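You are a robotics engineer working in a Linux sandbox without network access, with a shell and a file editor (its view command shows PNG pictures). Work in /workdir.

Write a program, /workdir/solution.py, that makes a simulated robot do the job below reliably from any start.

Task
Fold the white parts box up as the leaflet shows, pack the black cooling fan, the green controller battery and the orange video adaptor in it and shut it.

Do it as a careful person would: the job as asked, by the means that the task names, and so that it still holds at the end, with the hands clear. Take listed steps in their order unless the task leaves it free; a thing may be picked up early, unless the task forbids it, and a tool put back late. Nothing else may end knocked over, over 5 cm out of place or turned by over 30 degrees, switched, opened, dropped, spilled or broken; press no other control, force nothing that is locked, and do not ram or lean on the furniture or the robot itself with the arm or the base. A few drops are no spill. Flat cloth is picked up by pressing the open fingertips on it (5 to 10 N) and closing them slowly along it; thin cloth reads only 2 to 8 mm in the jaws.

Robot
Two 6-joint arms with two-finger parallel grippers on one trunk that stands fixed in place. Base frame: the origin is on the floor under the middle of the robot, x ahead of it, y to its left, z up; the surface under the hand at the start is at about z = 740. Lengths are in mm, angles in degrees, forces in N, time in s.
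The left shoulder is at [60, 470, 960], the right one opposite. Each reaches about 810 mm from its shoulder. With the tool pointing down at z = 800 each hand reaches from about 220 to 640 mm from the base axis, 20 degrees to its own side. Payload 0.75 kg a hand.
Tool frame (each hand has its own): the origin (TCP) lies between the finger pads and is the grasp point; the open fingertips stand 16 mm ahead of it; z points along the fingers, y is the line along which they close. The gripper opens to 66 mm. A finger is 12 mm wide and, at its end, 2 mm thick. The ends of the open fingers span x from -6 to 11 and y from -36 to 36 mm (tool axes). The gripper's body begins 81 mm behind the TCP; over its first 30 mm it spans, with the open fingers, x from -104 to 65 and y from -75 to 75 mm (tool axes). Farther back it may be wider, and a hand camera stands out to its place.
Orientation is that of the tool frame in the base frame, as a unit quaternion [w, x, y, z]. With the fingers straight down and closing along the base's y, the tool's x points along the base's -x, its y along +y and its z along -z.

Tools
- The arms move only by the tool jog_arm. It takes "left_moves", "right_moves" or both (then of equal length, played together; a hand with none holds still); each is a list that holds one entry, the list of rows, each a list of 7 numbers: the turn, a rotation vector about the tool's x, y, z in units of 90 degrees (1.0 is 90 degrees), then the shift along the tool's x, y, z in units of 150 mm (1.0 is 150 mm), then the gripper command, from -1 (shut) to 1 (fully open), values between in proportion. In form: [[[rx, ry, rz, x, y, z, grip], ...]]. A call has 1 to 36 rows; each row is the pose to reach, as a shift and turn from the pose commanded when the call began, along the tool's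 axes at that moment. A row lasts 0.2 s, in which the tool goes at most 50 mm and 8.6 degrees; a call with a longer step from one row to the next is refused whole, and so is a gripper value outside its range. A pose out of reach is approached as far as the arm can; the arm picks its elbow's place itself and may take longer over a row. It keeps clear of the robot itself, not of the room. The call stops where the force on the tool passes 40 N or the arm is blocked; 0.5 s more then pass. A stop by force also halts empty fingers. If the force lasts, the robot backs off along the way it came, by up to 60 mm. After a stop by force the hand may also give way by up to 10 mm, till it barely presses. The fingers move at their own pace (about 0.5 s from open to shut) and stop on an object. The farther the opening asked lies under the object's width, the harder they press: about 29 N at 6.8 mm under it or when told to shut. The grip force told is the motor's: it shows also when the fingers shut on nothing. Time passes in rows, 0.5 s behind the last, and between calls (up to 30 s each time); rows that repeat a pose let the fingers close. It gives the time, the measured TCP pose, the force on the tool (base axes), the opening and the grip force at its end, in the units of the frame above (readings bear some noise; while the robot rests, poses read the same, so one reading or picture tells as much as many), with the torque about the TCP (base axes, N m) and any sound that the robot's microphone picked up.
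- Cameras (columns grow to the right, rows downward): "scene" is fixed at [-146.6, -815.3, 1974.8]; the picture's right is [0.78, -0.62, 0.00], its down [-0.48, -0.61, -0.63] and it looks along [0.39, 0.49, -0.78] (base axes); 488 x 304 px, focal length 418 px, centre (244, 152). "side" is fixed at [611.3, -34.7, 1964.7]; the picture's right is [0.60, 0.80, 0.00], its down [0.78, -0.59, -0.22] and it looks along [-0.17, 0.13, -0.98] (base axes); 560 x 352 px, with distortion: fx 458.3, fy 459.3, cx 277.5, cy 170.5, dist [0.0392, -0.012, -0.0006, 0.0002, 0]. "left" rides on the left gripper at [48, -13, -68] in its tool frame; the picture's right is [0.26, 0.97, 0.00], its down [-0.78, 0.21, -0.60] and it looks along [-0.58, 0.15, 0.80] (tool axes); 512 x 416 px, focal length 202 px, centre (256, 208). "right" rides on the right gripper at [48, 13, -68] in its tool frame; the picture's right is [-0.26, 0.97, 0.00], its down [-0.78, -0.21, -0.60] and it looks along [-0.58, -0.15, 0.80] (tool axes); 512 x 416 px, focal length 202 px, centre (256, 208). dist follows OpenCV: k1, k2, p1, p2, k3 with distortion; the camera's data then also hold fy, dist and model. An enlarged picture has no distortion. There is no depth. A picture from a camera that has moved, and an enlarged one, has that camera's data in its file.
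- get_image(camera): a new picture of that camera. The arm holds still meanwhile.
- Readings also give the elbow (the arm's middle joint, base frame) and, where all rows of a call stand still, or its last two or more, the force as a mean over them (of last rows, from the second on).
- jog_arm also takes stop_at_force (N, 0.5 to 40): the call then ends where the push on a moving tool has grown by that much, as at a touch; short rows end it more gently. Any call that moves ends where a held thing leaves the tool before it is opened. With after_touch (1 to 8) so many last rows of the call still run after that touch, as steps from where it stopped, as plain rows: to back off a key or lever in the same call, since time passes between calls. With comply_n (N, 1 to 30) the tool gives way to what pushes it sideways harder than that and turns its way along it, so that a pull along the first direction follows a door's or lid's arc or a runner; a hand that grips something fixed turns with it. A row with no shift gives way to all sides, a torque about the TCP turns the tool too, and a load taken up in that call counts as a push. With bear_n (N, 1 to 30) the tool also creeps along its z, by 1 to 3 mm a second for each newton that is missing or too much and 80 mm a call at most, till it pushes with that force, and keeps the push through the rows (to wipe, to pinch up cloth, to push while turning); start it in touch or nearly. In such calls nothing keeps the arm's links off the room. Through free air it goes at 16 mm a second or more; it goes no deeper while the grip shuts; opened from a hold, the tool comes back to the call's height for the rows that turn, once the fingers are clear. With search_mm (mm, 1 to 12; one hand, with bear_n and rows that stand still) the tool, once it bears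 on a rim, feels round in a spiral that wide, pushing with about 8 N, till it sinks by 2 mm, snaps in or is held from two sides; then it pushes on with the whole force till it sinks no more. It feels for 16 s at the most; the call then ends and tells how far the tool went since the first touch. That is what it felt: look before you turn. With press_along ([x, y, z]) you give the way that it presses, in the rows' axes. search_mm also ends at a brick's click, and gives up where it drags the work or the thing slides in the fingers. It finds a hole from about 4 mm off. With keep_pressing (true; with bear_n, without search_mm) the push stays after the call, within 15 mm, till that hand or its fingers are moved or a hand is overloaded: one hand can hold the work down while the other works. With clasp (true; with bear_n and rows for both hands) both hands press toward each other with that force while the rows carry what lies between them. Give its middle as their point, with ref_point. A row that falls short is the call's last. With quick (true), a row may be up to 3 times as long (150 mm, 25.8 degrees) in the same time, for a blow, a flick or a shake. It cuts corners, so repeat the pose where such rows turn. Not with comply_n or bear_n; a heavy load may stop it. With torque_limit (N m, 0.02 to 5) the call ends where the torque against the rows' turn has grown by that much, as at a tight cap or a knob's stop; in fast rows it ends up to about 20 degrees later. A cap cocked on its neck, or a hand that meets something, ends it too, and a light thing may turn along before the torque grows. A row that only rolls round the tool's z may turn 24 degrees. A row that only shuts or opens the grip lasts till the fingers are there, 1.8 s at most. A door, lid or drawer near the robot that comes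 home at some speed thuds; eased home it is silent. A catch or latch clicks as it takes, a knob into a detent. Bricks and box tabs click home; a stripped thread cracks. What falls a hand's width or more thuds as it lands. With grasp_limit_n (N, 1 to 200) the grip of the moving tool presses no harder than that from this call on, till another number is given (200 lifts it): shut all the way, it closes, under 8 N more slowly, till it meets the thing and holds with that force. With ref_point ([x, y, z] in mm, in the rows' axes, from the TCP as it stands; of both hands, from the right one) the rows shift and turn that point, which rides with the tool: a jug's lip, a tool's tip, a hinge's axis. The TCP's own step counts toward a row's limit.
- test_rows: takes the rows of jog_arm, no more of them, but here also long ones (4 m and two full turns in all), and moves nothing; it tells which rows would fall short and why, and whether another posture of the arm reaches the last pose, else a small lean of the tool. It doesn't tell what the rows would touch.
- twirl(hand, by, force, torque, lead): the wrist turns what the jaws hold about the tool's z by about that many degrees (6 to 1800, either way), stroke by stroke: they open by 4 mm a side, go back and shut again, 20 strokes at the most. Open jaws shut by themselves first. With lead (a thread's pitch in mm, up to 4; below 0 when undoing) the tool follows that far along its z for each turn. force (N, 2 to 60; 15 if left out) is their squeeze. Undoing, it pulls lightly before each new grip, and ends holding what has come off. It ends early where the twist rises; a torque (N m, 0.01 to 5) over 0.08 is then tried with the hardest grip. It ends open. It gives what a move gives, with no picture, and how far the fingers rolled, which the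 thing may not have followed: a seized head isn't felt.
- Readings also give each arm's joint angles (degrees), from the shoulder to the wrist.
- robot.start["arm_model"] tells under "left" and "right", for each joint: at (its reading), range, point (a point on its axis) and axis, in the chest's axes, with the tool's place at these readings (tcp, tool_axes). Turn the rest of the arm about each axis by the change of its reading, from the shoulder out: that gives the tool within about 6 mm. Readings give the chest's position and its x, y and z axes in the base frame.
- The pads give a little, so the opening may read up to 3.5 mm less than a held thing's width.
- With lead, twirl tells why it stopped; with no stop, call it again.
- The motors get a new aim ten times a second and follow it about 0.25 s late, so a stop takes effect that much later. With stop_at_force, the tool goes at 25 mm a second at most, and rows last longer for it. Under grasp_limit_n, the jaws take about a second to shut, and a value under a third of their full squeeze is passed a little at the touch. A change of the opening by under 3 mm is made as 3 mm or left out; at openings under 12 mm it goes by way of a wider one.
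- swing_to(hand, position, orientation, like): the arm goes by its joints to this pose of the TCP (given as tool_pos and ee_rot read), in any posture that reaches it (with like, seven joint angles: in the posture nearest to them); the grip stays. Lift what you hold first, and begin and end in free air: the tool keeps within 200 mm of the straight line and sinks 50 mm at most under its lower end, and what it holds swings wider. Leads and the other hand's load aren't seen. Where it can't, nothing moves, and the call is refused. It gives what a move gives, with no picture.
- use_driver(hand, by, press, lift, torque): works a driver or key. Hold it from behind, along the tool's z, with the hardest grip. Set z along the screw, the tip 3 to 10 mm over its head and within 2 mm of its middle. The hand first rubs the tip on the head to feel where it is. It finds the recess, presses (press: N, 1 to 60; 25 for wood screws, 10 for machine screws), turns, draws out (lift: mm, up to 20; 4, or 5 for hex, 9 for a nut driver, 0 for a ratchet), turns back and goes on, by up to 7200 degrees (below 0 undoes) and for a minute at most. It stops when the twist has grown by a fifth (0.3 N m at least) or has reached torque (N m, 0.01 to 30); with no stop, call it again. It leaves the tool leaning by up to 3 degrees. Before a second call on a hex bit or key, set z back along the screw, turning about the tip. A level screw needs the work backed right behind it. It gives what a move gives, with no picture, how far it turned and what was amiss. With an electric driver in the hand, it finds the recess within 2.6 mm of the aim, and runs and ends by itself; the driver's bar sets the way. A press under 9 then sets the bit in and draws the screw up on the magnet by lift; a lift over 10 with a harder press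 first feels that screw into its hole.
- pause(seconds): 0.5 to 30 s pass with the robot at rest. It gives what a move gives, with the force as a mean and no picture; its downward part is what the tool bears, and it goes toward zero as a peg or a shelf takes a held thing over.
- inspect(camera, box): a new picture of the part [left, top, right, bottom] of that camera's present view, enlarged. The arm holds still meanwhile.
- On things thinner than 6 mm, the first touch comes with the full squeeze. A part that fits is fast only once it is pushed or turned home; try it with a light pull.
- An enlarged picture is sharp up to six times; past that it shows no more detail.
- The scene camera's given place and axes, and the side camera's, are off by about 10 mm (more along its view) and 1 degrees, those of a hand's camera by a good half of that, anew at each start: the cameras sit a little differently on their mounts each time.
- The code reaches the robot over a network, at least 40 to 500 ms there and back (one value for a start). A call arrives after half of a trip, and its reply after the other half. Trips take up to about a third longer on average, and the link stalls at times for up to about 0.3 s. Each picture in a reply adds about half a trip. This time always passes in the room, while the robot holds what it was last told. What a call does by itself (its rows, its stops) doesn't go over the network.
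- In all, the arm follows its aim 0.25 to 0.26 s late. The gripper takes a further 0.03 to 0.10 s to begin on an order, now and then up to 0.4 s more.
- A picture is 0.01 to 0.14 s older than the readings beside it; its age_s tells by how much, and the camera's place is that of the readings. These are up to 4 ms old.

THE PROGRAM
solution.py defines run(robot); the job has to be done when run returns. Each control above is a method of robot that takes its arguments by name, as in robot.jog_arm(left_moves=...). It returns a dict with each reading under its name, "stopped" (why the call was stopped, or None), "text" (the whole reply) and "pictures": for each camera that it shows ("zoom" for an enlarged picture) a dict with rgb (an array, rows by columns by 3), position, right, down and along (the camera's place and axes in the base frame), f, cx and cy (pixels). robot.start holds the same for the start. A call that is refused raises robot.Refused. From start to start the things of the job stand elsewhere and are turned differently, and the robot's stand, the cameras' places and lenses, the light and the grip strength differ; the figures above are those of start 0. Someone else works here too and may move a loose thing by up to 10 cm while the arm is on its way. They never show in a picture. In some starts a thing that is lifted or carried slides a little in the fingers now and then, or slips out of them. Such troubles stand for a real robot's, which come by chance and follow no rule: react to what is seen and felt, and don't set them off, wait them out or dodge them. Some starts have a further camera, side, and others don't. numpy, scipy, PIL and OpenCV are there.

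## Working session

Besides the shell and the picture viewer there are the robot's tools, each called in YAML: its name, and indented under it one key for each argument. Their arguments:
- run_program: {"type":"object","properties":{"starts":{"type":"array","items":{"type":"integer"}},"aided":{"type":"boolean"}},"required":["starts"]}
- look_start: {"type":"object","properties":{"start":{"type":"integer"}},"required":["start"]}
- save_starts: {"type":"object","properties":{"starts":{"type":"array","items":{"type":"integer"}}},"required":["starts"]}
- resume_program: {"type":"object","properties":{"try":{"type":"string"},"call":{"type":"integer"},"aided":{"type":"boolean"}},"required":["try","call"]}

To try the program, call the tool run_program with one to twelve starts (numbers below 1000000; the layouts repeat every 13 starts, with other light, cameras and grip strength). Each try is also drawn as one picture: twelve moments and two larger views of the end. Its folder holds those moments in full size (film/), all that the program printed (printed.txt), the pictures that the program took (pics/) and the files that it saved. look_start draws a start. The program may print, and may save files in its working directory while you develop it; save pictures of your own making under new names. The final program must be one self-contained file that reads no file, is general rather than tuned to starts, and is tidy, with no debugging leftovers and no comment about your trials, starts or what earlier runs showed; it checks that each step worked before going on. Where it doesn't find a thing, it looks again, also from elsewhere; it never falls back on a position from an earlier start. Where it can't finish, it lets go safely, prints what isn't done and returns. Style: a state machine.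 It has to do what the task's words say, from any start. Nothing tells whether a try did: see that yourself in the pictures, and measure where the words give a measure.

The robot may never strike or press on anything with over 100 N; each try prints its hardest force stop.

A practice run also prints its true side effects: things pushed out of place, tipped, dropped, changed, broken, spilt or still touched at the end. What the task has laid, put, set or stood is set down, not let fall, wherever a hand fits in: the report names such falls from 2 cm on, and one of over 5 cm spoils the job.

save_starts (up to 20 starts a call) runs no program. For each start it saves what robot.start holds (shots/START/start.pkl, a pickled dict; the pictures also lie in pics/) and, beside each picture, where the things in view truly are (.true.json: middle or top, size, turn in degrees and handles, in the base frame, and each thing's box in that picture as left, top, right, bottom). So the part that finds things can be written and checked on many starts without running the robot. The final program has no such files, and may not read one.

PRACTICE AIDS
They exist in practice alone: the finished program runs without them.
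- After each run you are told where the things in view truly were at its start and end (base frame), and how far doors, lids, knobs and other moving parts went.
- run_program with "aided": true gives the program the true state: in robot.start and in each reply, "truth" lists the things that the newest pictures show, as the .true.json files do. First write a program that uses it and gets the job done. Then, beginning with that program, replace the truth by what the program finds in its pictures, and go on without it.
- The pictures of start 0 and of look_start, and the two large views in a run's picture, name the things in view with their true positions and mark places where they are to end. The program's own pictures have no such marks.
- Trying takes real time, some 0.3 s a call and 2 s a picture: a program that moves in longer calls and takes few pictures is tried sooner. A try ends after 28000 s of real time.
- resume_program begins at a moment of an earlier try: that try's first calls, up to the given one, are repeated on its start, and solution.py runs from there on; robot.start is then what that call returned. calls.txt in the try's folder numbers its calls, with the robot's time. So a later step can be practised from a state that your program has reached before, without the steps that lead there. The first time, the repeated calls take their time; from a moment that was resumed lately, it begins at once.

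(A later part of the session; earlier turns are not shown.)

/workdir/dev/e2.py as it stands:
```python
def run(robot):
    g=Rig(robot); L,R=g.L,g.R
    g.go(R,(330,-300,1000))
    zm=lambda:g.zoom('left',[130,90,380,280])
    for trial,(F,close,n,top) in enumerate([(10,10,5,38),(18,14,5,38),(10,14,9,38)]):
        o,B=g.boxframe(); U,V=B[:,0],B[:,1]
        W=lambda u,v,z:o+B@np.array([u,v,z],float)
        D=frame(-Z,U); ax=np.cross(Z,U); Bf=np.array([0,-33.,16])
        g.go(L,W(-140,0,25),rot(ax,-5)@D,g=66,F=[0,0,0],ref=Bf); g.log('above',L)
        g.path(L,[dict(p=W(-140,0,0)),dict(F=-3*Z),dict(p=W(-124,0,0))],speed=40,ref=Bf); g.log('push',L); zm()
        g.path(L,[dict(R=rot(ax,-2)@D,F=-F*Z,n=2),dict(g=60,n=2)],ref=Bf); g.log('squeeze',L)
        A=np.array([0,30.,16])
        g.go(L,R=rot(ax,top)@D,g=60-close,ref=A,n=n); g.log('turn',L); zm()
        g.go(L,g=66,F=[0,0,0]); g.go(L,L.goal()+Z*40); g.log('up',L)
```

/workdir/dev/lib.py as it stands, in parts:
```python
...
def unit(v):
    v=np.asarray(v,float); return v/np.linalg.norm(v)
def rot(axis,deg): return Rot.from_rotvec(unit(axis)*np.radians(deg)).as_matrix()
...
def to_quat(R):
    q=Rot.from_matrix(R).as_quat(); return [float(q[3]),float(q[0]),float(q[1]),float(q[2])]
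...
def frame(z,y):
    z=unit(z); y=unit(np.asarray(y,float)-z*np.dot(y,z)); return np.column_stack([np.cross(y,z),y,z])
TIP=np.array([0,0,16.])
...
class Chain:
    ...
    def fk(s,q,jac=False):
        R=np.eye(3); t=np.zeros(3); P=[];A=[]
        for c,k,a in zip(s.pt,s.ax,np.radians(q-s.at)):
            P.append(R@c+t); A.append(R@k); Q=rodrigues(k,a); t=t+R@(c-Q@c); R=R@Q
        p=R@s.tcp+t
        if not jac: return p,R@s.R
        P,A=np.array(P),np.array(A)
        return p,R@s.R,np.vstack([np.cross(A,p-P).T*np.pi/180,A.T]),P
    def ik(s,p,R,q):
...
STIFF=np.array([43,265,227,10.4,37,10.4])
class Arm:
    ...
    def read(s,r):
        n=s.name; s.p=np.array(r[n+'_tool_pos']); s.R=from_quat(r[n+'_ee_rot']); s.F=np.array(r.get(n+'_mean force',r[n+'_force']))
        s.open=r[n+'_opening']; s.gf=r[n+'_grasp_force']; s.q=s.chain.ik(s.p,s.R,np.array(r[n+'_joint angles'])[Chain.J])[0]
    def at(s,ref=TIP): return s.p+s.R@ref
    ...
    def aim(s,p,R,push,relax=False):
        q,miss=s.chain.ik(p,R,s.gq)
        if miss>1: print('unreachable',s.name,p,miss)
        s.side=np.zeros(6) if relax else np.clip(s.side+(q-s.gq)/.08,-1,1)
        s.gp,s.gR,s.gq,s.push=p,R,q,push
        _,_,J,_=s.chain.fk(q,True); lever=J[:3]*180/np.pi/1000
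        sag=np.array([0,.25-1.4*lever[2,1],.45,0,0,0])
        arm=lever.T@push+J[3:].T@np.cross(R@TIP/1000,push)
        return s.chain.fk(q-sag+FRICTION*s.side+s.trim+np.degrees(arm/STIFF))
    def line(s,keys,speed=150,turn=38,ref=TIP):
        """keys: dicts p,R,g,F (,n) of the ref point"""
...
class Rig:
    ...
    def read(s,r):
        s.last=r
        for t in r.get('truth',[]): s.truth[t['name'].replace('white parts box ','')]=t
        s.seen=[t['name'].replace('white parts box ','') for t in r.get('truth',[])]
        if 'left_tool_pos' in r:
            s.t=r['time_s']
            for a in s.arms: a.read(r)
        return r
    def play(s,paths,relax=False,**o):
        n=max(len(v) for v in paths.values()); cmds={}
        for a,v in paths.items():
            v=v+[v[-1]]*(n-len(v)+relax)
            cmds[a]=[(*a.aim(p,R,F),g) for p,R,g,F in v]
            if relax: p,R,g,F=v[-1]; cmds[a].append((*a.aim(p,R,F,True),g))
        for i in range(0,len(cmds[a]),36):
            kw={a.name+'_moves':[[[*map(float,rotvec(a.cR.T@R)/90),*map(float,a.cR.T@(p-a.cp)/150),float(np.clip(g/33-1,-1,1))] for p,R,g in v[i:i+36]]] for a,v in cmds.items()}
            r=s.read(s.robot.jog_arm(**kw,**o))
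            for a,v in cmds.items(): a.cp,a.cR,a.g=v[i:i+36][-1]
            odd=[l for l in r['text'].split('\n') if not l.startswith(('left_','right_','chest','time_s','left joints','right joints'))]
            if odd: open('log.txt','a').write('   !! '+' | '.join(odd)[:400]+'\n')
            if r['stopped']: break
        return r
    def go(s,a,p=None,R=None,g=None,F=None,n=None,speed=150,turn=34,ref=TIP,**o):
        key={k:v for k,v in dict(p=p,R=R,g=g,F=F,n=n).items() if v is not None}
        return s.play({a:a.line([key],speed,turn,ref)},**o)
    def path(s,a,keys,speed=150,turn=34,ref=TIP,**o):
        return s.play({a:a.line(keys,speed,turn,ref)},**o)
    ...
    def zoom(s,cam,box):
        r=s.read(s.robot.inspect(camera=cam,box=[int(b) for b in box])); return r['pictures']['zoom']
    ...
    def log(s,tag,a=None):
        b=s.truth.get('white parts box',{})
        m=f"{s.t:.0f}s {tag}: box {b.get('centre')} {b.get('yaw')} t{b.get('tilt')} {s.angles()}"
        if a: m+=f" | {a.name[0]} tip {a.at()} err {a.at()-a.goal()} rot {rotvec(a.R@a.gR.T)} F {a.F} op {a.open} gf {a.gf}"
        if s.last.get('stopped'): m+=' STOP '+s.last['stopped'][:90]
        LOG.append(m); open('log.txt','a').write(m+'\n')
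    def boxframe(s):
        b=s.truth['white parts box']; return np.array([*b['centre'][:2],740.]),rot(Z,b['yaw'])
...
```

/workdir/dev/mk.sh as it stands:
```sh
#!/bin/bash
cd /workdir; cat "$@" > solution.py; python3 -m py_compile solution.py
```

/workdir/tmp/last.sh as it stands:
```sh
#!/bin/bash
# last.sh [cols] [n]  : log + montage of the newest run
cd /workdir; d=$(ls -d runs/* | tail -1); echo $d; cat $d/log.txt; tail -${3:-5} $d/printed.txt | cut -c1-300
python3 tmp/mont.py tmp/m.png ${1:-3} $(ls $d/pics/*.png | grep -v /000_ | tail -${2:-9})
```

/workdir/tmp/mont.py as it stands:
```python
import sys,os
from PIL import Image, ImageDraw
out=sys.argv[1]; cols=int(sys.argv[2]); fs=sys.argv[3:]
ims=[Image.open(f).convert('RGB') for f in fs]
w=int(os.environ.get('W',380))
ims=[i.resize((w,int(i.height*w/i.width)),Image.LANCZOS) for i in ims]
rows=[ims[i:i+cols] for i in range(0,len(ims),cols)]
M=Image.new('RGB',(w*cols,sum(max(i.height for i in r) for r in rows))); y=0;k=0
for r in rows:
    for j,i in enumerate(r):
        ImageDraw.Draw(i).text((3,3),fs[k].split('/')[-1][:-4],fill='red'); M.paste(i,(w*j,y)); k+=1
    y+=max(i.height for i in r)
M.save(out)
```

run_program:
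  starts: [1]
  aided: true

```text
start 1: the program crashed; ended at 21 s after 16 calls; force stops 0; side effects: parts box is still touched; picture: runs/010_start1/film.png
truly, at the start (base frame, mm): white parts box middle [445.0, 85.0, 741.0], turned 8.0 degrees; black cooling fan middle [330.0, -191.0, 748.0], turned -58.0 degrees; white parts box inside top [445.0, 86.0, 743.0], turned 8.0 degrees; green controller battery middle [455.0, -177.0, 748.0], turned 96.0 degrees; orange video adaptor middle [597.0, -122.0, 748.0], turned -104.0 degrees; white parts box left side middle [337.0, 69.0, 741.0], turned to 0.0 degrees (shut 90.0, open 0.0); white parts box left back ear middle [323.0, 167.0, 741.0], turned to 0.0 degrees (shut 90.0, open 0.0); white parts box left front ear middle [351.0, -32.0, 741.0], turned to -0.0 degrees (shut 90.0, open 0.0); white parts box back wall middle [431.0, 183.0, 741.0], turned to -0.0 degrees (shut 90.0, open 0.0); white parts box front wall middle [459.0, -14.0, 741.0], turned to -0.0 degrees (shut 90.0, open 0.0); white parts box wall top middle [463.0, -39.0, 741.0], turned to -0.0 degrees (shut 90.0, open 0.0); white parts box left lid wing middle [319.0, 265.0, 741.0], turned to 0.0 degrees (shut 90.0, open 0.0); white parts box inner wall middle [466.0, -65.0, 741.0], turned to 0.0 degrees (shut 90.0, open 0.0); white parts box lid middle [418.0, 276.0, 741.0], turned to 0.0 degrees (shut 90.0, open 0.0); white parts box right side middle [553.0, 100.0, 741.0], turned to 0.0 degrees (shut 90.0, open 0.0); white parts box right back ear middle [539.0, 198.0, 741.0], turned to 0.0 degrees (shut 90.0, open 0.0)
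truly, at the end (base frame, mm): white parts box middle [461.0, 85.0, 741.0], turned 8.0 degrees; black cooling fan middle [330.0, -191.0, 748.0], turned -58.0 degrees; white parts box inside top [460.0, 86.0, 743.0], turned 8.0 degrees; green controller battery middle [455.0, -177.0, 748.0], turned 96.0 degrees; orange video adaptor middle [597.0, -122.0, 748.0], turned -104.0 degrees; white parts box left side middle [353.0, 69.0, 741.0], turned to 0.1 degrees (shut 90.0, open 0.0); white parts box left front ear middle [367.0, -31.0, 742.0], turned to 0.3 degrees (shut 90.0, open 0.0); white parts box left back ear middle [339.0, 167.0, 742.0], turned to 0.4 degrees (shut 90.0, open 0.0); white parts box front wall middle [475.0, -14.0, 742.0], turned to 0.1 degrees (shut 90.0, open 0.0); white parts box back wall middle [447.0, 183.0, 741.0], turned to 0.1 degrees (shut 90.0, open 0.0); white parts box wall top middle [478.0, -39.0, 742.0], turned to -0.0 degrees (shut 90.0, open 0.0); white parts box inner wall middle [482.0, -65.0, 742.0], turned to -0.0 degrees (shut 90.0, open 0.0); white parts box right side middle [569.0, 100.0, 742.0], turned to 0.1 degrees (shut 90.0, open 0.0); white parts box left lid wing middle [335.0, 265.0, 742.0], turned to 0.1 degrees (shut 90.0, open 0.0); white parts box right front ear middle [583.0, -1.0, 742.0], turned to 0.1 degrees (shut 90.0, open 0.0); white parts box lid middle [434.0, 276.0, 742.0], turned to -0.0 degrees (shut 90.0, open 0.0)
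truly, parts that move: white parts box left side turns from 90 (shut) to 0 (open) degrees: 0 at the start, -0.1 to 0.7 on the way, 0.1 at the end; white parts box left back ear turns from 90 (shut) to 0 (open) degrees: 0 at the start, 0 to 0.4 on the way, 0.4 at the end; white parts box left front ear turns from 90 (shut) to 0 (open) degrees: -0 at the start, -0 to 0.3 on the way, 0.3 at the end; white parts box back wall turns from 90 (shut) to 0 (open) degrees: -0 at the start, -0 to 0.1 on the way, 0.1 at the end; white parts box front wall turns from 90 (shut) to 0 (open) degrees: -0 at the start, -0 to 0.1 on the way, 0.1 at the end; white parts box wall top turns from 90 (shut) to 0 (open) degrees: -0 at the start, -0 to -0 on the way, -0 at the end; white parts box left lid wing turns from 90 (shut) to 0 (open) degrees: 0 at the start, 0 to 0.1 on the way, 0.1 at the end; white parts box inner wall turns from 90 (shut) to 0 (open) degrees: 0 at the start, 0 to 0 on the way, -0 at the end
Traceback (most recent call last):
  File "solution.py", line 130, in run
    g.go(L,g=66,F=[0,0,0]); g.go(L,L.goal()+Z*40); g.log('up',L)
    ~~~~^^^^^^^^^^^^^^^^^^
  File "solution.py", line 100, in go
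    return s.play({a:a.line([key],speed,turn,ref)},**o)
           ~~~~~~^^^^^^^^^^^^^^^^^^^^^^^^^^^^^^^^^^^^^^
  File "solution.py", line 92, in play
    r=s.read(s.robot.jog_arm(**kw,**o))
             ~~~~~~~~~~~~~~~^^^^^^^^^^
Refused: row 1 steps farther than a row can; nothing moved
```

```bash
/workdir/tmp/last.sh
```

```text
runs/010_start1
5s above: box [445.0, 85.0, 741.0] 8.0 t0 {} | l tip [342.2  66.2 776.4] err [ 3.2 -3.9  8.5] rot [-0.7 -0.7  0.2] F [-0.1 -0.8  4.3] op 66.1 gf 0.0
7s push: box [445.0, 85.0, 741.0] 8.0 t0 {} | l tip [356.8  69.  749.5] err [ 2.1 -3.3  6.6] rot [-0.7 -0.5  0.2] F [-6.3  8.8  2.7] op 66.1 gf 0.1
9s squeeze: box [446.0, 85.0, 742.0] 8.0 t0 {} | l tip [353.4  68.5 745. ] err [-1.5 -3.8  3.9] rot [-0.3  0.2  0.1] F [-5.8  7.5  7.1] op 59.9 gf 0.0
10s turn: box [452.0, 86.0, 741.0] 8.0 t0 {} | l tip [364.5  70.3 759.5] err [ 3.4 -2.9 -1.2] rot [ 1.5 -4.1 -2.6] F [-12.    7.   13.3] op 50.8 gf 0.0
13s up: box [457.0, 85.0, 742.0] 9.0 t0 {'left side': 0.7} | l tip [365.5  72.1 802.3] err [ 4.4 -1.1  1.7] rot [-0.3 -0.4  0.4] F [ 12.6 -11.3  -5.8] op 65.9 gf 0.1
15s above: box [457.0, 85.0, 742.0] 9.0 t0 {'left side': 0.7} | l tip [351.9  64.7 772.7] err [ 0.7 -3.6  4.8] rot [-0.5 -0.1 -0. ] F [  7.9 -11.2  -5.6] op 65.9 gf 0.0
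17s push: box [457.0, 85.0, 742.0] 9.0 t0 {'left side': 0.7} | l tip [369.6  66.9 748.5] err [ 2.6 -3.8  5.6] rot [-0.8 -0.3  0.2] F [-6.3  9.5  1.9] op 65.9 gf 0.1
19s squeeze: box [457.0, 86.0, 741.0] 9.0 t0 {} | l tip [366.1  66.9 744.6] err [-1.  -3.9  3.5] rot [-0.8  0.4  0.6] F [-3.   4.6 16.3] op 60.3 gf 0.1
21s turn: box [461.0, 85.0, 741.0] 8.0 t0 {} | l tip [374.2  67.3 756.7] err [ 0.8 -4.4 -4. ] rot [ 3.8 -6.9 -4.3] F [-15.9   6.5  24.9] op 45.7 gf 0.1
           ~~~~~~~~~~~~^^
Refused: row 1 steps farther than a row can; nothing moved
```

View /workdir/tmp/m.png

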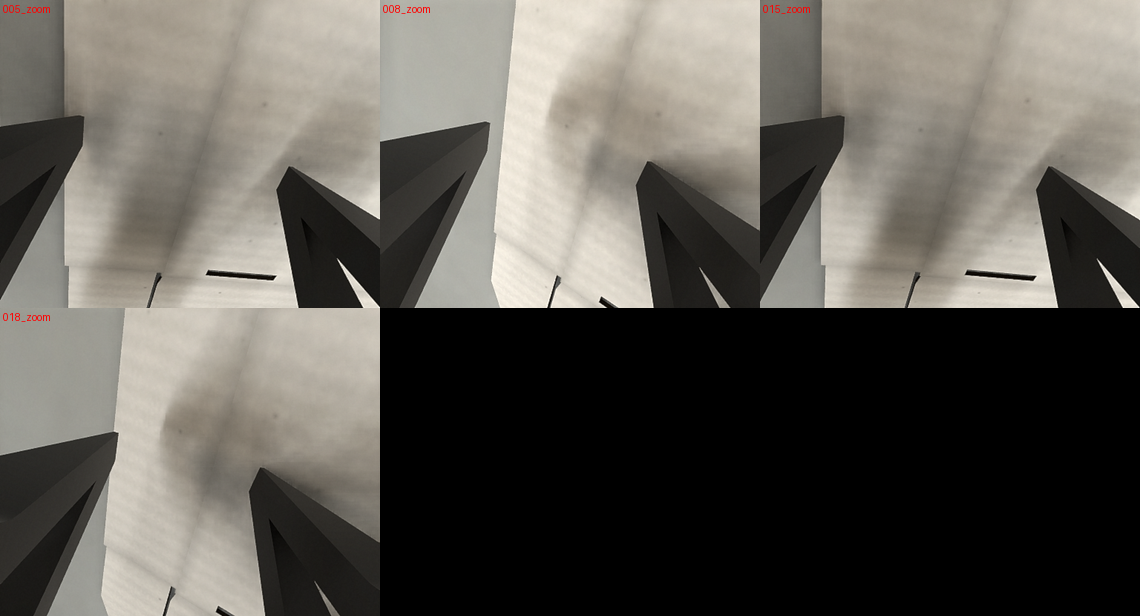

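```bash
cd /workdir; python3 - <<'E'
s=open('dev/lib.py').read()
s=s.replace("q,miss=s.chain.ik(p,R,s.gq)\n","q,miss=s.chain.ik(p+push,R,s.gq)\n")
s=s.replace("        arm=lever.T@push+J[3:].T@np.cross(R@TIP/1000,push)\n","").replace("+np.degrees(arm/STIFF)","")
s=s.replace("    def go(s,a,","""    def swing(s,a,p,R,ref=TIP):
        cp,cR=a.aim(np.asarray(p,float)-R@ref,R,np.zeros(3))
        s.read(s.robot.swing_to(hand=a.name,position=list(map(float,cp)),orientation=to_quat(cR))); a.cp,a.cR=cp,cR
    def go(s,a,""")
open('dev/lib.py','w').write(s)
s=open('dev/e2.py').read()
s=s.replace("    g.go(R,(330,-300,1000))\n","    g.swing(R,(330,-300,1000),frame(-Z,Y)); g.swing(L,(340,90,900),frame(-Z,X))\n").replace("[(10,10,5,38),(18,14,5,38),(10,14,9,38)]","[(6,10,6,38),(12,14,6,38),(6,14,10,38)]")
open('dev/e2.py','w').write(s)
E
dev/mk.sh dev/lib.py dev/e2.py
```

```text
(no output)
```

run_program:
  starts: [1]
  aided: true

```text
start 1: the program ran to its end; ended at 35 s after 26 calls; force stops 1, the hardest at 40 N; side effects: none; picture: runs/011_start1/film.png
truly, at the start (base frame, mm): white parts box middle [445.0, 85.0, 741.0], turned 8.0 degrees; black cooling fan middle [330.0, -191.0, 748.0], turned -58.0 degrees; white parts box inside top [445.0, 86.0, 743.0], turned 8.0 degrees; green controller battery middle [455.0, -177.0, 748.0], turned 96.0 degrees; orange video adaptor middle [597.0, -122.0, 748.0], turned -104.0 degrees; white parts box left side middle [337.0, 69.0, 741.0], turned to 0.0 degrees (shut 90.0, open 0.0); white parts box left back ear middle [323.0, 167.0, 741.0], turned to 0.0 degrees (shut 90.0, open 0.0); white parts box left front ear middle [351.0, -32.0, 741.0], turned to -0.0 degrees (shut 90.0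, open 0.0); white parts box back wall middle [431.0, 183.0, 741.0], turned to -0.0 degrees (shut 90.0, open 0.0); white parts box front wall middle [459.0, -14.0, 741.0], turned to -0.0 degrees (shut 90.0, open 0.0); white parts box wall top middle [463.0, -39.0, 741.0], turned to -0.0 degrees (shut 90.0, open 0.0); white parts box left lid wing middle [319.0, 265.0, 741.0], turned to 0.0 degrees (shut 90.0, open 0.0); white parts box inner wall middle [466.0, -65.0, 741.0], turned to 0.0 degrees (shut 90.0, open 0.0); white parts box lid middle [418.0, 276.0, 741.0], turned to 0.0 degrees (shut 90.0, open 0.0); white parts box right side middle [553.0, 100.0, 741.0], turned to 0.0 degrees (shut 90.0, open 0.0); white parts box right back ear middle [539.0, 198.0, 741.0], turned to 0.0 degrees (shut 90.0, open 0.0)
truly, at the end (base frame, mm): white parts box middle [457.0, 88.0, 741.0], turned 10.0 degrees; black cooling fan middle [330.0, -191.0, 748.0], turned -58.0 degrees; white parts box inside top [457.0, 89.0, 743.0], turned 10.0 degrees; green controller battery middle [455.0, -177.0, 748.0], turned 96.0 degrees; orange video adaptor middle [597.0, -122.0, 748.0], turned -104.0 degrees; white parts box left side middle [350.0, 69.0, 742.0], turned to 0.3 degrees (shut 90.0, open 0.0); white parts box left front ear middle [367.0, -31.0, 742.0], turned to 0.3 degrees (shut 90.0, open 0.0); white parts box left back ear middle [333.0, 167.0, 742.0], turned to 0.3 degrees (shut 90.0, open 0.0); white parts box front wall middle [474.0, -10.0, 742.0], turned to 0.1 degrees (shut 90.0, open 0.0); white parts box back wall middle [441.0, 185.0, 741.0], turned to 0.0 degrees (shut 90.0, open 0.0); white parts box wall top middle [478.0, -36.0, 742.0], turned to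 0.0 degrees (shut 90.0, open 0.0); white parts box inner wall middle [482.0, -61.0, 742.0], turned to -0.0 degrees (shut 90.0, open 0.0); white parts box left lid wing middle [327.0, 264.0, 742.0], turned to 0.1 degrees (shut 90.0, open 0.0); white parts box right side middle [565.0, 106.0, 742.0], turned to 0.0 degrees (shut 90.0, open 0.0); white parts box lid middle [425.0, 278.0, 741.0], turned to -0.0 degrees (shut 90.0, open 0.0); white parts box right front ear middle [582.0, 5.0, 742.0], turned to 0.1 degrees (shut 90.0, open 0.0)
truly, parts that move: white parts box left side turns from 90 (shut) to 0 (open) degrees: 0 at the start, 0 to 0.3 on the way, 0.3 at the end; white parts box left back ear turns from 90 (shut) to 0 (open) degrees: 0 at the start, 0 to 0.3 on the way, 0.3 at the end; white parts box left front ear turns from 90 (shut) to 0 (open) degrees: -0 at the start, -0 to 0.3 on the way, 0.3 at the end; white parts box back wall turns from 90 (shut) to 0 (open) degrees: -0 at the start, -0 to -0 on the way, 0 at the end; white parts box front wall turns from 90 (shut) to 0 (open) degrees: -0 at the start, -0 to 0.1 on the way, 0.1 at the end; white parts box wall top turns from 90 (shut) to 0 (open) degrees: -0 at the start, -0 to -0 on the way, 0 at the end; white parts box left lid wing turns from 90 (shut) to 0 (open) degrees: 0 at the start, 0 to 0.1 on the way, 0.1 at the end; white parts box inner wall turns from 90 (shut) to 0 (open) degrees: 0 at the start, 0 to 0 on the way, -0 at the end
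```

```bash
/workdir/tmp/last.sh
```

```text
runs/011_start1
5s above: box [445.0, 85.0, 741.0] 8.0 t0 {} | l tip [337.9  70.1 768.2] err [-1.  -0.   0.3] rot [-0.  -0.  -0.2] F [ 0.4 -1.8  4. ] op 66.1 gf 0.0
7s push: box [445.0, 85.0, 741.0] 8.0 t0 {} | l tip [339.2  67.5 743.7] err [-15.6  -4.8   0.9] rot [ 0.6  0.7 -2.4] F [-14.1  12.6  16.5] op 66.1 gf 0.2
9s squeeze: box [452.0, 85.0, 741.0] 9.0 t0 {} | l tip [350.3  64.5 742.6] err [-4.6 -7.8  1.5] rot [-0.6 -0.2 -0.8] F [-9.   8.2 12.3] op 59.0 gf 0.1
11s turn: box [452.0, 85.0, 741.0] 9.0 t0 {} | l tip [358.9  65.1 761.5] err [-2.3 -8.1  0.9] rot [-1.1 -0.5 -0.4] F [-10.9   7.    8.4] op 51.3 gf 0.2
14s up: box [454.0, 88.0, 741.0] 9.0 t0 {} | l tip [361.   75.1 793.4] err [-0.2  1.9 -7.3] rot [0.5 0.8 0.2] F [ 14.1 -12.4  -6. ] op 66.1 gf 0.0
16s above: box [454.0, 88.0, 741.0] 9.0 t0 {} | l tip [346.   72.  763.5] err [-2.2  0.7 -4.4] rot [0.2 0.3 0. ] F [  7.5 -11.4  -4.7] op 66.1 gf 0.1
18s push: box [454.0, 88.0, 741.0] 9.0 t0 {} | l tip [350.   67.9 743.4] err [-14.   -5.9   0.6] rot [ 0.7  0.9 -2.6] F [-15.3  17.1  16.2] op 66.1 gf 0.4
   !! stops so far: 1, the hardest at 40 N | stopped in row 4 (left hand): the force on the tool passed its limit at 40 N (the readings are from after the stop); the commanded pose is now the measured one
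19s squeeze: box [459.0, 88.0, 741.0] 10.0 t0 {} | l tip [357.   65.1 742.5] err [-7.1 -8.7  1.4] rot [-0.6 -0.5 -2. ] F [-17.4  18.7  29. ] op 62.6 gf 0.1 STOP stopped in row 4 (left hand): the force on the tool passed its limit at 40 N (the readings
   !! stops so far: 1, the hardest at 40 N
21s turn: box [456.0, 87.0, 742.0] 10.0 t0 {} | l tip [359.2  67.2 763.1] err [-11.2  -7.5   2.5] rot [ 0.3 -0.8 -2.2] F [-13.1  10.6   3.5] op 45.7 gf 0.0
   !! stops so far: 1, the hardest at 40 N
   !! stops so far: 1, the hardest at 40 N
24s up: box [457.0, 88.0, 741.0] 10.0 t0 {} | l tip [356.   69.3 807.2] err [-14.4  -5.4   6.5] rot [ 0.6  0.1 -2.6] F [ 10.9 -10.6  -6.2] op 65.7 gf 0.1
   !! stops so far: 1, the hardest at 40 N
26s above: box [457.0, 88.0, 741.0] 10.0 t0 {} | l tip [336.2  63.6 779.3] err [-15.3  -5.8  11.4] rot [ 0.2 -0.  -2.8] F [  7.5 -11.9  -5.1] op 65.7 gf 0.1
   !! stops so far: 1, the hardest at 40 N
28s push: box [457.0, 88.0, 741.0] 10.0 t0 {} | l tip [356.   64.9 755.7] err [-11.3  -7.3  12.8] rot [-0.1 -0.3 -2.5] F [-5.9  9.4  2.4] op 65.7 gf 0.1
   !! stops so far: 1, the hardest at 40 N
30s squeeze: box [457.0, 88.0, 741.0] 10.0 t0 {} | l tip [355.3  64.4 751.7] err [-12.   -7.8  10.6] rot [-0.3 -0.3 -2.7] F [-6.   8.1  2.6] op 59.8 gf 0.0
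   !! stops so far: 1, the hardest at 40 N
32s turn: box [457.0, 88.0, 741.0] 10.0 t0 {} | l tip [361.6  66.3 769.4] err [-12.   -7.    8.7] rot [ 0.2 -0.4 -2.5] F [-10.    8.5   2.6] op 45.7 gf 0.0
   !! stops so far: 1, the hardest at 40 N
   !! stops so far: 1, the hardest at 40 N
35s up: box [457.0, 88.0, 741.0] 10.0 t0 {} | l tip [358.2  69.1 808.4] err [-15.5  -4.2   7.8] rot [ 0.8  0.4 -2.5] F [ 8.5 -6.9 -5.5] op 65.7 gf 0.1
```

View /workdir/tmp/m.png

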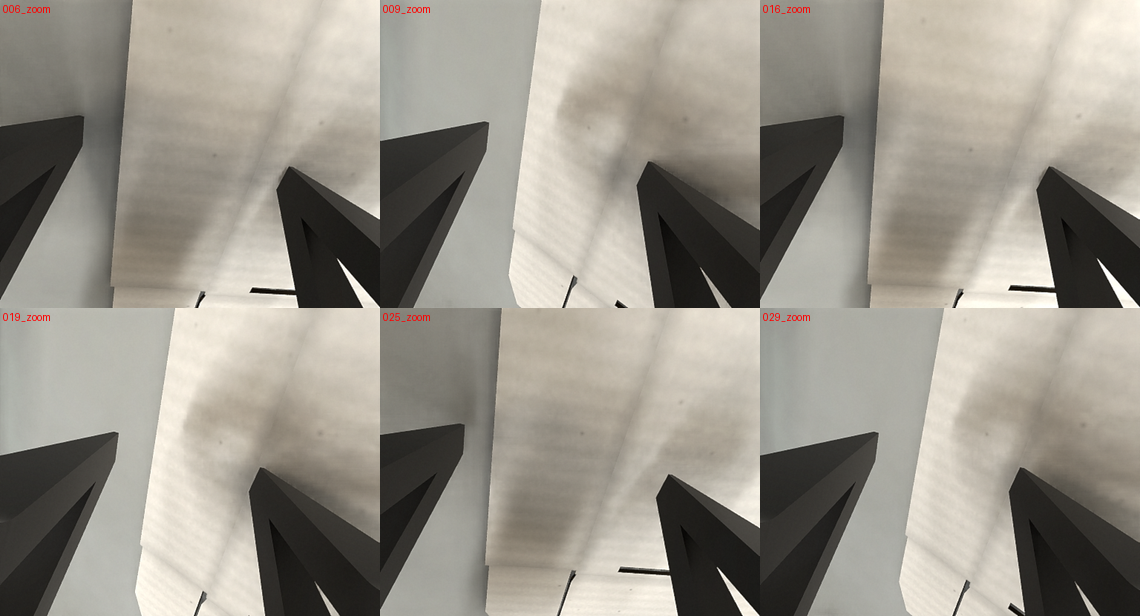

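```bash
cd /workdir; python3 - <<'E'
s=open('dev/lib.py').read()
s=s.replace("            for a,v in cmds.items(): a.cp,a.cR,a.g=v[i:i+36][-1]\n","""            for a,v in cmds.items():
                a.cp,a.cR,a.g=v[i:i+36][-1]
                if r['stopped']: a.cp,a.cR=a.p.copy(),a.R.copy(); a.gp,a.gR,a.gq,a.push=a.p.copy(),a.R.copy(),a.q.copy(),np.zeros(3)
""").replace("'right joints'))","'right joints','stops so far'))")
open('dev/lib.py','w').write(s)
E
cat > dev/e3.py <<'E'
def run(robot):
    g=Rig(robot); L,R=g.L,g.R
    o,B=g.boxframe(); U,V=B[:,0],B[:,1]
    W=lambda u,v,z:o+B@np.array([u,v,z],float)
    d=unit((W(30,-30,0)-[60,-470,740])); RR=frame(d*np.sin(.6)-Z*np.cos(.6),np.cross(Z,d))
    D=frame(-Z,-U); ax=np.cross(Z,U)
    R0=rot(ax,-30)@D
    Bf=np.array([0,34.,16])
    g.swing(L,W(-140,10,60),R0,ref=Bf); g.swing(R,W(20,-20,60),RR)
    g.go(R,W(20,-20,0),g=0,speed=60); g.go(R,F=-2*Z); g.log('hold',R)
    zm=lambda:g.zoom('left',[130,90,430,330])
    g.go(L,W(-138,10,0),ref=Bf,speed=60); g.log('touch',L); zm()
    z0=L.at(Bf)[2]-740
    g.go(L,W(-110,10,z0),ref=Bf,speed=30); g.log('push',L); zm()
    g.go(L,W(-108,10,z0+10),ref=Bf,speed=30); g.log('lift',L); zm()
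    g.go(L,W(-108,10,z0+20),ref=Bf,speed=30); g.log('lift',L); zm()
    g.go(L,W(-108,10,z0+27),ref=Bf,speed=30); g.log('lift',L); zm()
    def rest(tag):
        g.path(L,[dict(p=W(-150,10,25),R=R0)],ref=Bf,speed=60); g.log(tag+' rest'); g.read(robot.pause(seconds=3)); g.log(tag+' later')
    rest('first')
    for u in(-100,-86,-72,-60):
        g.path(L,[dict(p=W(-145,10,8)),dict(p=W(-120,10,12)),dict(p=W(u,10,28),R=rot(ax,-10)@D)],ref=Bf,speed=50); g.log(f'u{u}',L); 
        rest(f'u{u}')
    g.zoom('scene',[190,110,370,230]); g.log('end',R)
E
dev/mk.sh dev/lib.py dev/e3.py
```

```text
(no output)
```

run_program:
  starts: [1]
  aided: true

```text
start 1: the program ran to its end; ended at 52 s after 29 calls; force stops 1, the hardest at 42 N; side effects: parts box is still touched; picture: runs/012_start1/film.png
truly, at the start (base frame, mm): white parts box middle [445.0, 85.0, 741.0], turned 8.0 degrees; black cooling fan middle [330.0, -191.0, 748.0], turned -58.0 degrees; white parts box inside top [445.0, 86.0, 743.0], turned 8.0 degrees; green controller battery middle [455.0, -177.0, 748.0], turned 96.0 degrees; orange video adaptor middle [597.0, -122.0, 748.0], turned -104.0 degrees; white parts box left side middle [337.0, 69.0, 741.0], turned to 0.0 degrees (shut 90.0, open 0.0); white parts box left back ear middle [323.0, 167.0, 741.0], turned to 0.0 degrees (shut 90.0, open 0.0); white parts box left front ear middle [351.0, -32.0, 741.0], turned to -0.0 degrees (shut 90.0, open 0.0); white parts box back wall middle [431.0, 183.0, 741.0], turned to -0.0 degrees (shut 90.0, open 0.0); white parts box front wall middle [459.0, -14.0, 741.0], turned to -0.0 degrees (shut 90.0, open 0.0); white parts box wall top middle [463.0, -39.0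, 741.0], turned to -0.0 degrees (shut 90.0, open 0.0); white parts box left lid wing middle [319.0, 265.0, 741.0], turned to 0.0 degrees (shut 90.0, open 0.0); white parts box inner wall middle [466.0, -65.0, 741.0], turned to 0.0 degrees (shut 90.0, open 0.0); white parts box lid middle [418.0, 276.0, 741.0], turned to 0.0 degrees (shut 90.0, open 0.0); white parts box right side middle [553.0, 100.0, 741.0], turned to 0.0 degrees (shut 90.0, open 0.0); white parts box right back ear middle [539.0, 198.0, 741.0], turned to 0.0 degrees (shut 90.0, open 0.0)
truly, at the end (base frame, mm): white parts box middle [467.0, 81.0, 741.0], turned 9.0 degrees; black cooling fan middle [330.0, -191.0, 748.0], turned -58.0 degrees; white parts box inside top [466.0, 83.0, 743.0], turned 9.0 degrees; green controller battery middle [455.0, -177.0, 748.0], turned 96.0 degrees; orange video adaptor middle [597.0, -122.0, 748.0], turned -104.0 degrees; white parts box left side middle [359.0, 64.0, 742.0], turned to 0.1 degrees (shut 90.0, open 0.0); white parts box front wall middle [482.0, -17.0, 742.0], turned to 0.0 degrees (shut 90.0, open 0.0); white parts box right side middle [575.0, 98.0, 742.0], turned to 0.1 degrees (shut 90.0, open 0.0); white parts box wall top middle [486.0, -43.0, 742.0], turned to -0.0 degrees (shut 90.0, open 0.0); white parts box left back ear middle [344.0, 162.0, 742.0], turned to 0.1 degrees (shut 90.0, open 0.0); white parts box back wall middle [451.0, 179.0, 741.0], turned to -0.0 degrees (shut 90.0, open 0.0); white parts box right front ear middle [590.0, -3.0, 742.0], turned to 0.0 degrees (shut 90.0, open 0.0); white parts box inner wall middle [490.0, -68.0, 742.0], turned to -0.0 degrees (shut 90.0, open 0.0); white parts box left front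 ear middle [374.0, -36.0, 742.0], turned to 0.0 degrees (shut 90.0, open 0.0); white parts box right back ear middle [559.0, 195.0, 742.0], turned to 0.1 degrees (shut 90.0, open 0.0); white parts box left lid wing middle [339.0, 260.0, 742.0], turned to 0.0 degrees (shut 90.0, open 0.0)
truly, parts that move: white parts box left side turns from 90 (shut) to 0 (open) degrees: 0 at the start, 0 to 0.1 on the way, 0.1 at the end; white parts box left back ear turns from 90 (shut) to 0 (open) degrees: 0 at the start, 0 to 0.1 on the way, 0.1 at the end; white parts box left front ear turns from 90 (shut) to 0 (open) degrees: -0 at the start, -0 to -0 on the way, 0 at the end; white parts box back wall turns from 90 (shut) to 0 (open) degrees: -0 at the start, -0 to -0 on the way, -0 at the end; white parts box front wall turns from 90 (shut) to 0 (open) degrees: -0 at the start, -0 to -0 on the way, 0 at the end; white parts box wall top turns from 90 (shut) to 0 (open) degrees: -0 at the start, -0 to -0 on the way, -0 at the end; white parts box left lid wing turns from 90 (shut) to 0 (open) degrees: 0 at the start, 0 to 0 on the way, 0 at the end; white parts box inner wall turns from 90 (shut) to 0 (open) degrees: 0 at the start, 0 to 0 on the way, -0 at the end
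```

```bash
/workdir/tmp/last.sh
```

```text
runs/012_start1
8s hold: box [449.0, 90.0, 741.0] 8.0 t0 {} | r tip [471.   73.4 754. ] err [ 3.5  5.4 14. ] rot [ 1.3 -1.1  0.1] F [-6.8 -8.4 12. ] op 0.0 gf 22.5
10s touch: box [450.0, 90.0, 741.0] 8.0 t0 {} | l tip [334.8  80.1 758.9] err [-1.3  0.3  1.9] rot [-0.   0.3 -0.1] F [-4.9 10.1  9. ] op 66.1 gf 0.1
12s push: box [453.0, 88.0, 741.0] 8.0 t0 {} | l tip [346.3  70.8 758.7] err [-17.6 -12.9  -0.4] rot [ 0.   0.4 -2.8] F [-10.4   6.9   2.9] op 65.2 gf 0.2
14s lift: box [454.0, 88.0, 741.0] 8.0 t0 {} | l tip [346.5  73.3 759.9] err [-19.3 -10.7  -9.2] rot [ 1.   1.1 -3.3] F [ -3.6  -5.2 -12.9] op 65.0 gf 0.1
15s lift: box [454.0, 88.0, 741.0] 8.0 t0 {} | l tip [345.8  74.1 767.1] err [-20.   -9.9 -12. ] rot [ 1.5  1.5 -3.5] F [ -3.6  -5.3 -14.9] op 64.6 gf 0.0
16s lift: box [454.0, 88.0, 741.0] 9.0 t0 {} | l tip [345.8  73.5 773.6] err [-20.  -10.5 -12.5] rot [ 1.3  1.5 -3.4] F [ -3.8  -6.2 -14.5] op 64.6 gf 0.1
18s first rest: box [454.0, 88.0, 741.0] 9.0 t0 {}
22s first later: box [454.0, 88.0, 741.0] 9.0 t0 {}
   !! left hand out of reach, approached as far as the arm can: row 6 (row 6: joint 6 at its end (1 is at the shoulder); short by 5.0 mm and 2.0 degrees)
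24s u-100: box [462.0, 83.0, 741.0] 9.0 t0 {} | l tip [343.5  74.7 766.4] err [-34.3 -10.9  -7.5] rot [  2.  -14.7  -1.2] F [-8.6  2.2  0. ] op 65.2 gf 0.1
   !! left hand out of reach, approached as far as the arm can: row 5 (row 5: the arm would meet the robot's body; short by 6.0 mm and 2.0 degrees)
26s u-100 rest: box [462.0, 83.0, 741.0] 9.0 t0 {}
29s u-100 later: box [462.0, 83.0, 741.0] 9.0 t0 {}
   !! left hand out of reach, approached as far as the arm can: row 9 (row 9: joint 6 at its end (1 is at the shoulder); short by 7.0 mm and 3.0 degrees)
32s u-86: box [469.0, 79.0, 741.0] 9.0 t0 {} | l tip [354.5  75.9 764.1] err [-37.1 -11.6  -9.8] rot [  1.9 -15.4  -0.5] F [-9.9  3.8 -3.2] op 65.0 gf 0.1
   !! left hand out of reach, approached as far as the arm can: row 6 (row 6: the arm would meet the robot's body; short by 5.0 mm and 1.0 degrees)
34s u-86 rest: box [468.0, 79.0, 741.0] 9.0 t0 {}
37s u-86 later: box [468.0, 79.0, 741.0] 9.0 t0 {}
   !! stopped in row 4 (left hand): the force on the tool passed its limit at 42 N (the readings are from after the stop); the commanded pose is now the measured one
39s u-72: box [466.0, 81.0, 741.0] 9.0 t0 {} | l tip [314.5  67.3 767.8] err [0. 0. 0.] rot [0. 0. 0.] F [ 0.8 -2.6  2.1] op 65.3 gf 0.2 STOP stopped in row 4 (left hand): the force on the tool passed its limit at 42 N (the readings
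40s u-72 rest: box [466.0, 81.0, 741.0] 9.0 t0 {}
44s u-72 later: box [466.0, 81.0, 741.0] 9.0 t0 {}
   !! left hand out of reach, approached as far as the arm can: row 7 (row 7: joint 6 at its end (1 is at the shoulder); short by 5.0 mm and 1.0 degrees)
46s u-60: box [467.0, 80.0, 741.0] 9.0 t0 {} | l tip [363.7  77.1 778. ] err [-53.6 -14.1   4.1] rot [  0.6 -15.8   0.1] F [-5.8  7.9  3.9] op 65.7 gf 0.0
   !! left hand out of reach, approached as far as the arm can: row 6 (row 6: the arm would meet the robot's body; short by 9.0 mm and 2.0 degrees)
48s u-60 rest: box [467.0, 81.0, 741.0] 9.0 t0 {}
52s u-60 later: box [467.0, 81.0, 741.0] 9.0 t0 {}
52s end: box [467.0, 81.0, 741.0] 9.0 t0 {} | r tip [492.7  60.7 754.3] err [25.1 -7.3 14.3] rot [ 1.7 -2.  -1.9] F [-0.5 -0.6  0.4] op 0.0 gf 22.2
```

View /workdir/tmp/m.png

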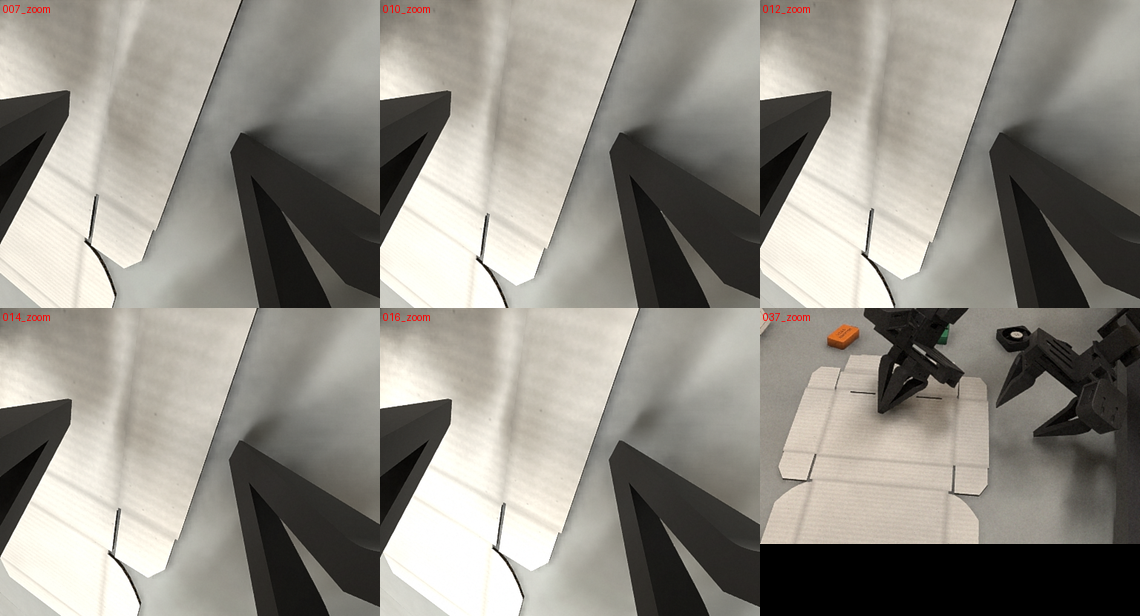

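```bash
cd /workdir; cat > dev/body.py <<'E'
def hand_spheres(name,opening):
    s=-1 if name=='left' else 1; out=[]
    for k in(-1,1):
        for z,r in((12,4),(0,6),(-14,8),(-30,11),(-50,14),(-70,15)):
            out.append((0,k*(opening/2+r*.8),z,r))
    out+=[(x,y,-103,22) for x in(-12,8) for y in(-55,-28,0,28,55)]
    out+=[(-50,0,-120,20),(-80,0,-108,28),(53,13*s,-75,16),(35,8*s,-98,10),(0,0,-140,30),(0,0,-175,30)]
    return np.array(out,float)
def arm_spheres(a,q,opening):
    p,R,_,P=a.chain.fk(q,True); H=hand_spheres(a.name,opening)
    links=[(*(P[i]+(P[j]-P[i])*t),r) for i,j,r in((1,2,38),(2,4,33)) for t in np.linspace(0,1,9)]
    return np.vstack([np.c_[H[:,:3]@R.T+p,H[:,3]],links])
def gap(A,B): return (np.linalg.norm(A[:,None,:3]-B[None,:,:3],axis=2)-A[:,None,3]-B[None,:,3]).min()
E
cat > tmp/bd.py <<'E'
import sys; sys.path.insert(0,'dev')
from lib import *
exec(open('dev/body.py').read())
from PIL import Image
import json
def pr(P,W):
    d=np.atleast_2d(W)-P['position']; a=d@P['along']; return np.c_[P['cx']+P['f']*(d@P['right'])/a,P['cy']+P['f']*(d@P['down'])/a],P['f']/a
out=[]
for s,crop in((5,(170,0,330,130)),(7,(190,10,350,140)),(8,(120,20,280,150)),(0,None),(1,None),(3,None)):
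    st=pickle.load(open(f'shots/{s}/start.pkl','rb')); P=st['pictures']['scene']
    k=3 if crop else 1
    im=cv2.resize(np.clip(P['rgb']*1.5,0,255).astype('u1'),None,fx=k,fy=k,interpolation=cv2.INTER_CUBIC)
    if crop:
        for n in('left','right'):
            a=Arm(n,st); S=arm_spheres(a,a.q,66); q,sc=pr(P,S[:,:3])
            for (x,y),r in zip(q*k,S[:,3]*sc*k): cv2.circle(im,(int(x),int(y)),int(r),(0,255,0),1)
        im=im[crop[1]*k:crop[3]*k,crop[0]*k:crop[2]*k]
    else:
        for x,z,c in((175,833,(255,0,0)),(175,740,(0,255,0))):
            q,_=pr(P,[[x,y,z] for y in(-600,600)]); cv2.line(im,tuple(map(int,q[0])),tuple(map(int,q[1])),c,1)
    Image.fromarray(im).save(f'tmp/f{len(out)}.png'); out.append(0)
E
python3 tmp/bd.py; W=480 python3 tmp/mont.py tmp/m.png 3 tmp/f[0-5].png
```

```text
(no output)
```

View /workdir/tmp/m.png

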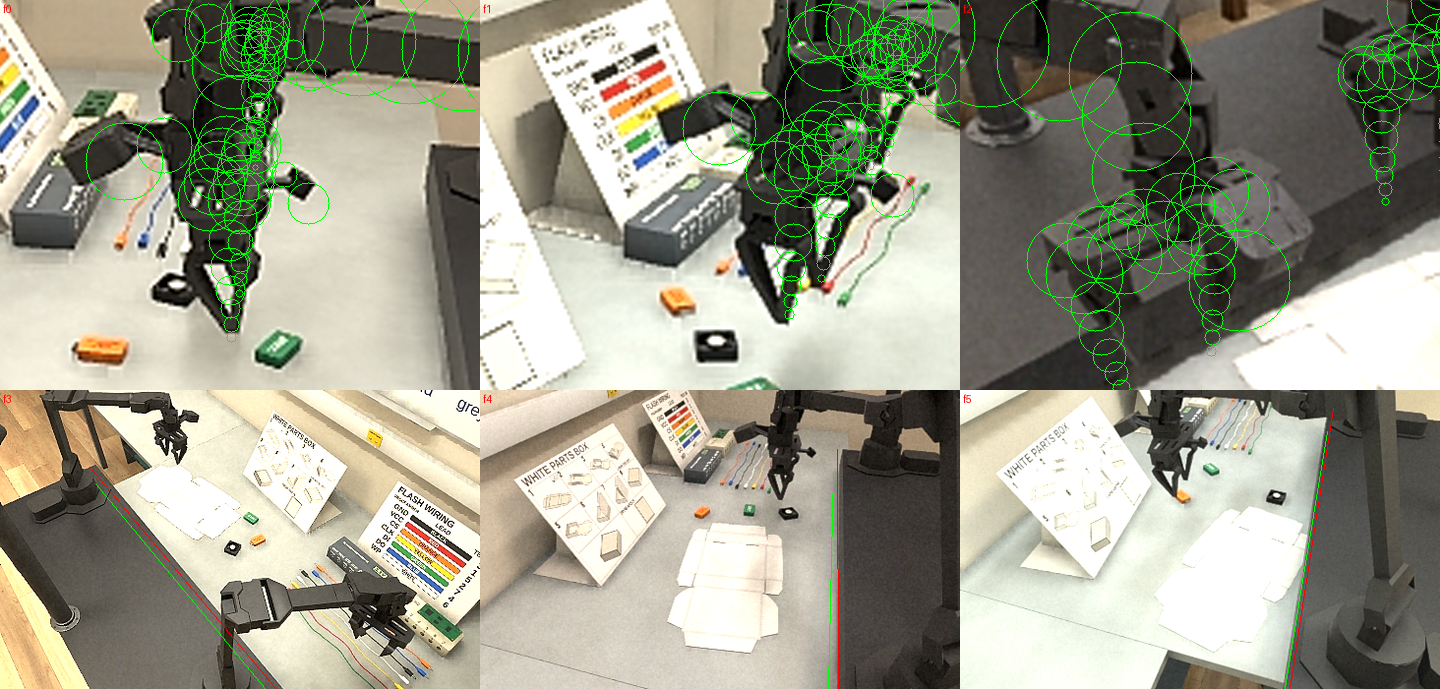

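```bash
cd /workdir; python3 - <<'E'
s=open('dev/body.py').read()
s=s.replace("out.append((0,k*(opening/2+r*.8),z,r))","out+=[(x,k*(opening/2+r*.8),z,r) for x in(0,-r)]")
open('dev/body.py','w').write(s)
E
cat > dev/e3.py <<'E'
def run(robot):
    g=Rig(robot); L,R=g.L,g.R
    o,B=g.boxframe(); U,V=B[:,0],B[:,1]
    W=lambda u,v,z:o+B@np.array([u,v,z],float)
    RR=frame(V*np.sin(.6)-Z*np.cos(.6),-U)
    D=frame(-Z,U); ax=np.cross(Z,U)
    R0=rot(ax,-25)@D
    Bf=np.array([0,-34.,16]); v=50
    g.swing(L,W(-140,v,60),R0,ref=Bf); g.swing(R,W(55,-55,60),RR)
    g.go(R,W(55,-55,8),g=0,speed=60); g.go(R,F=-3*Z); g.log('hold',R)
    o,B=g.boxframe()
    zm=lambda:g.zoom('left',[90,60,390,300])
    gp=lambda:'gap %.0f'%gap(arm_spheres(L,L.q,66),arm_spheres(R,R.q,0))
    g.go(L,W(-138,v,1),ref=Bf,speed=60); g.log('touch '+gp(),L); zm()
    z0=L.at(Bf)[2]-740
    g.go(L,W(-112,v,z0),ref=Bf,speed=30); g.log('push',L); zm()
    g.go(L,W(-110,v,z0+10),ref=Bf,speed=30); g.log('lift',L); zm()
    g.go(L,W(-110,v,z0+20),ref=Bf,speed=30); g.log('lift',L); zm()
    g.go(L,W(-108,v,z0+27),ref=Bf,speed=30); g.log('lift',L); zm()
    def rest(tag):
        g.path(L,[dict(p=W(-150,v,25),R=R0)],ref=Bf,speed=60); g.log(tag+' rest'); g.read(robot.pause(seconds=3)); g.log(tag+' later')
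    rest('first')
    for u in(-100,-86,-72,-60):
        g.path(L,[dict(p=W(-145,v,6)),dict(p=W(-120,v,10)),dict(p=W(u,v,26),R=rot(ax,-10)@D)],ref=Bf,speed=50); g.log(f'u{u} '+gp(),L); 
        rest(f'u{u}')
    g.zoom('scene',[190,110,370,230]); g.log('end',R)
E
dev/mk.sh dev/lib.py dev/body.py dev/e3.py
cat > tmp/chk.py <<'E'
exec(open('solution.py').read())
st=pickle.load(open('shots/1/start.pkl','rb')); L,R=Arm('left',st),Arm('right',st)
o=np.array([445,85,740.]);B=rot(Z,8);U,V=B[:,0],B[:,1];W=lambda u,v,z:o+B@np.array([u,v,z],float)
RR=frame(V*np.sin(.6)-Z*np.cos(.6),-U); qr,e=R.chain.ik(W(55,-55,8)-RR@TIP,RR,R.q); print(qr,e)
for u,t in((-138,-25),(-60,-10)):
    R0=rot(V,t)@frame(-Z,U); ql,e=L.chain.ik(W(u,50,10)-R0@[0,-34,16],R0,L.q); print(ql,e,gap(arm_spheres(L,ql,66),arm_spheres(R,qr,0)))
E
python3 tmp/chk.py
```

```text
[ 39.9  79.7  15.9  31.1  67.9 -65.9] 0.0008495824747569714
[ 63.5  31.5 107.  -38.7  39.8  11.3] 8.109128162914203e-05 131.1206097389463
[ 47.6  38.6  90.5 -11.6  45.9 -26.7] 5.1649965087108285e-05 48.52198559326901
```

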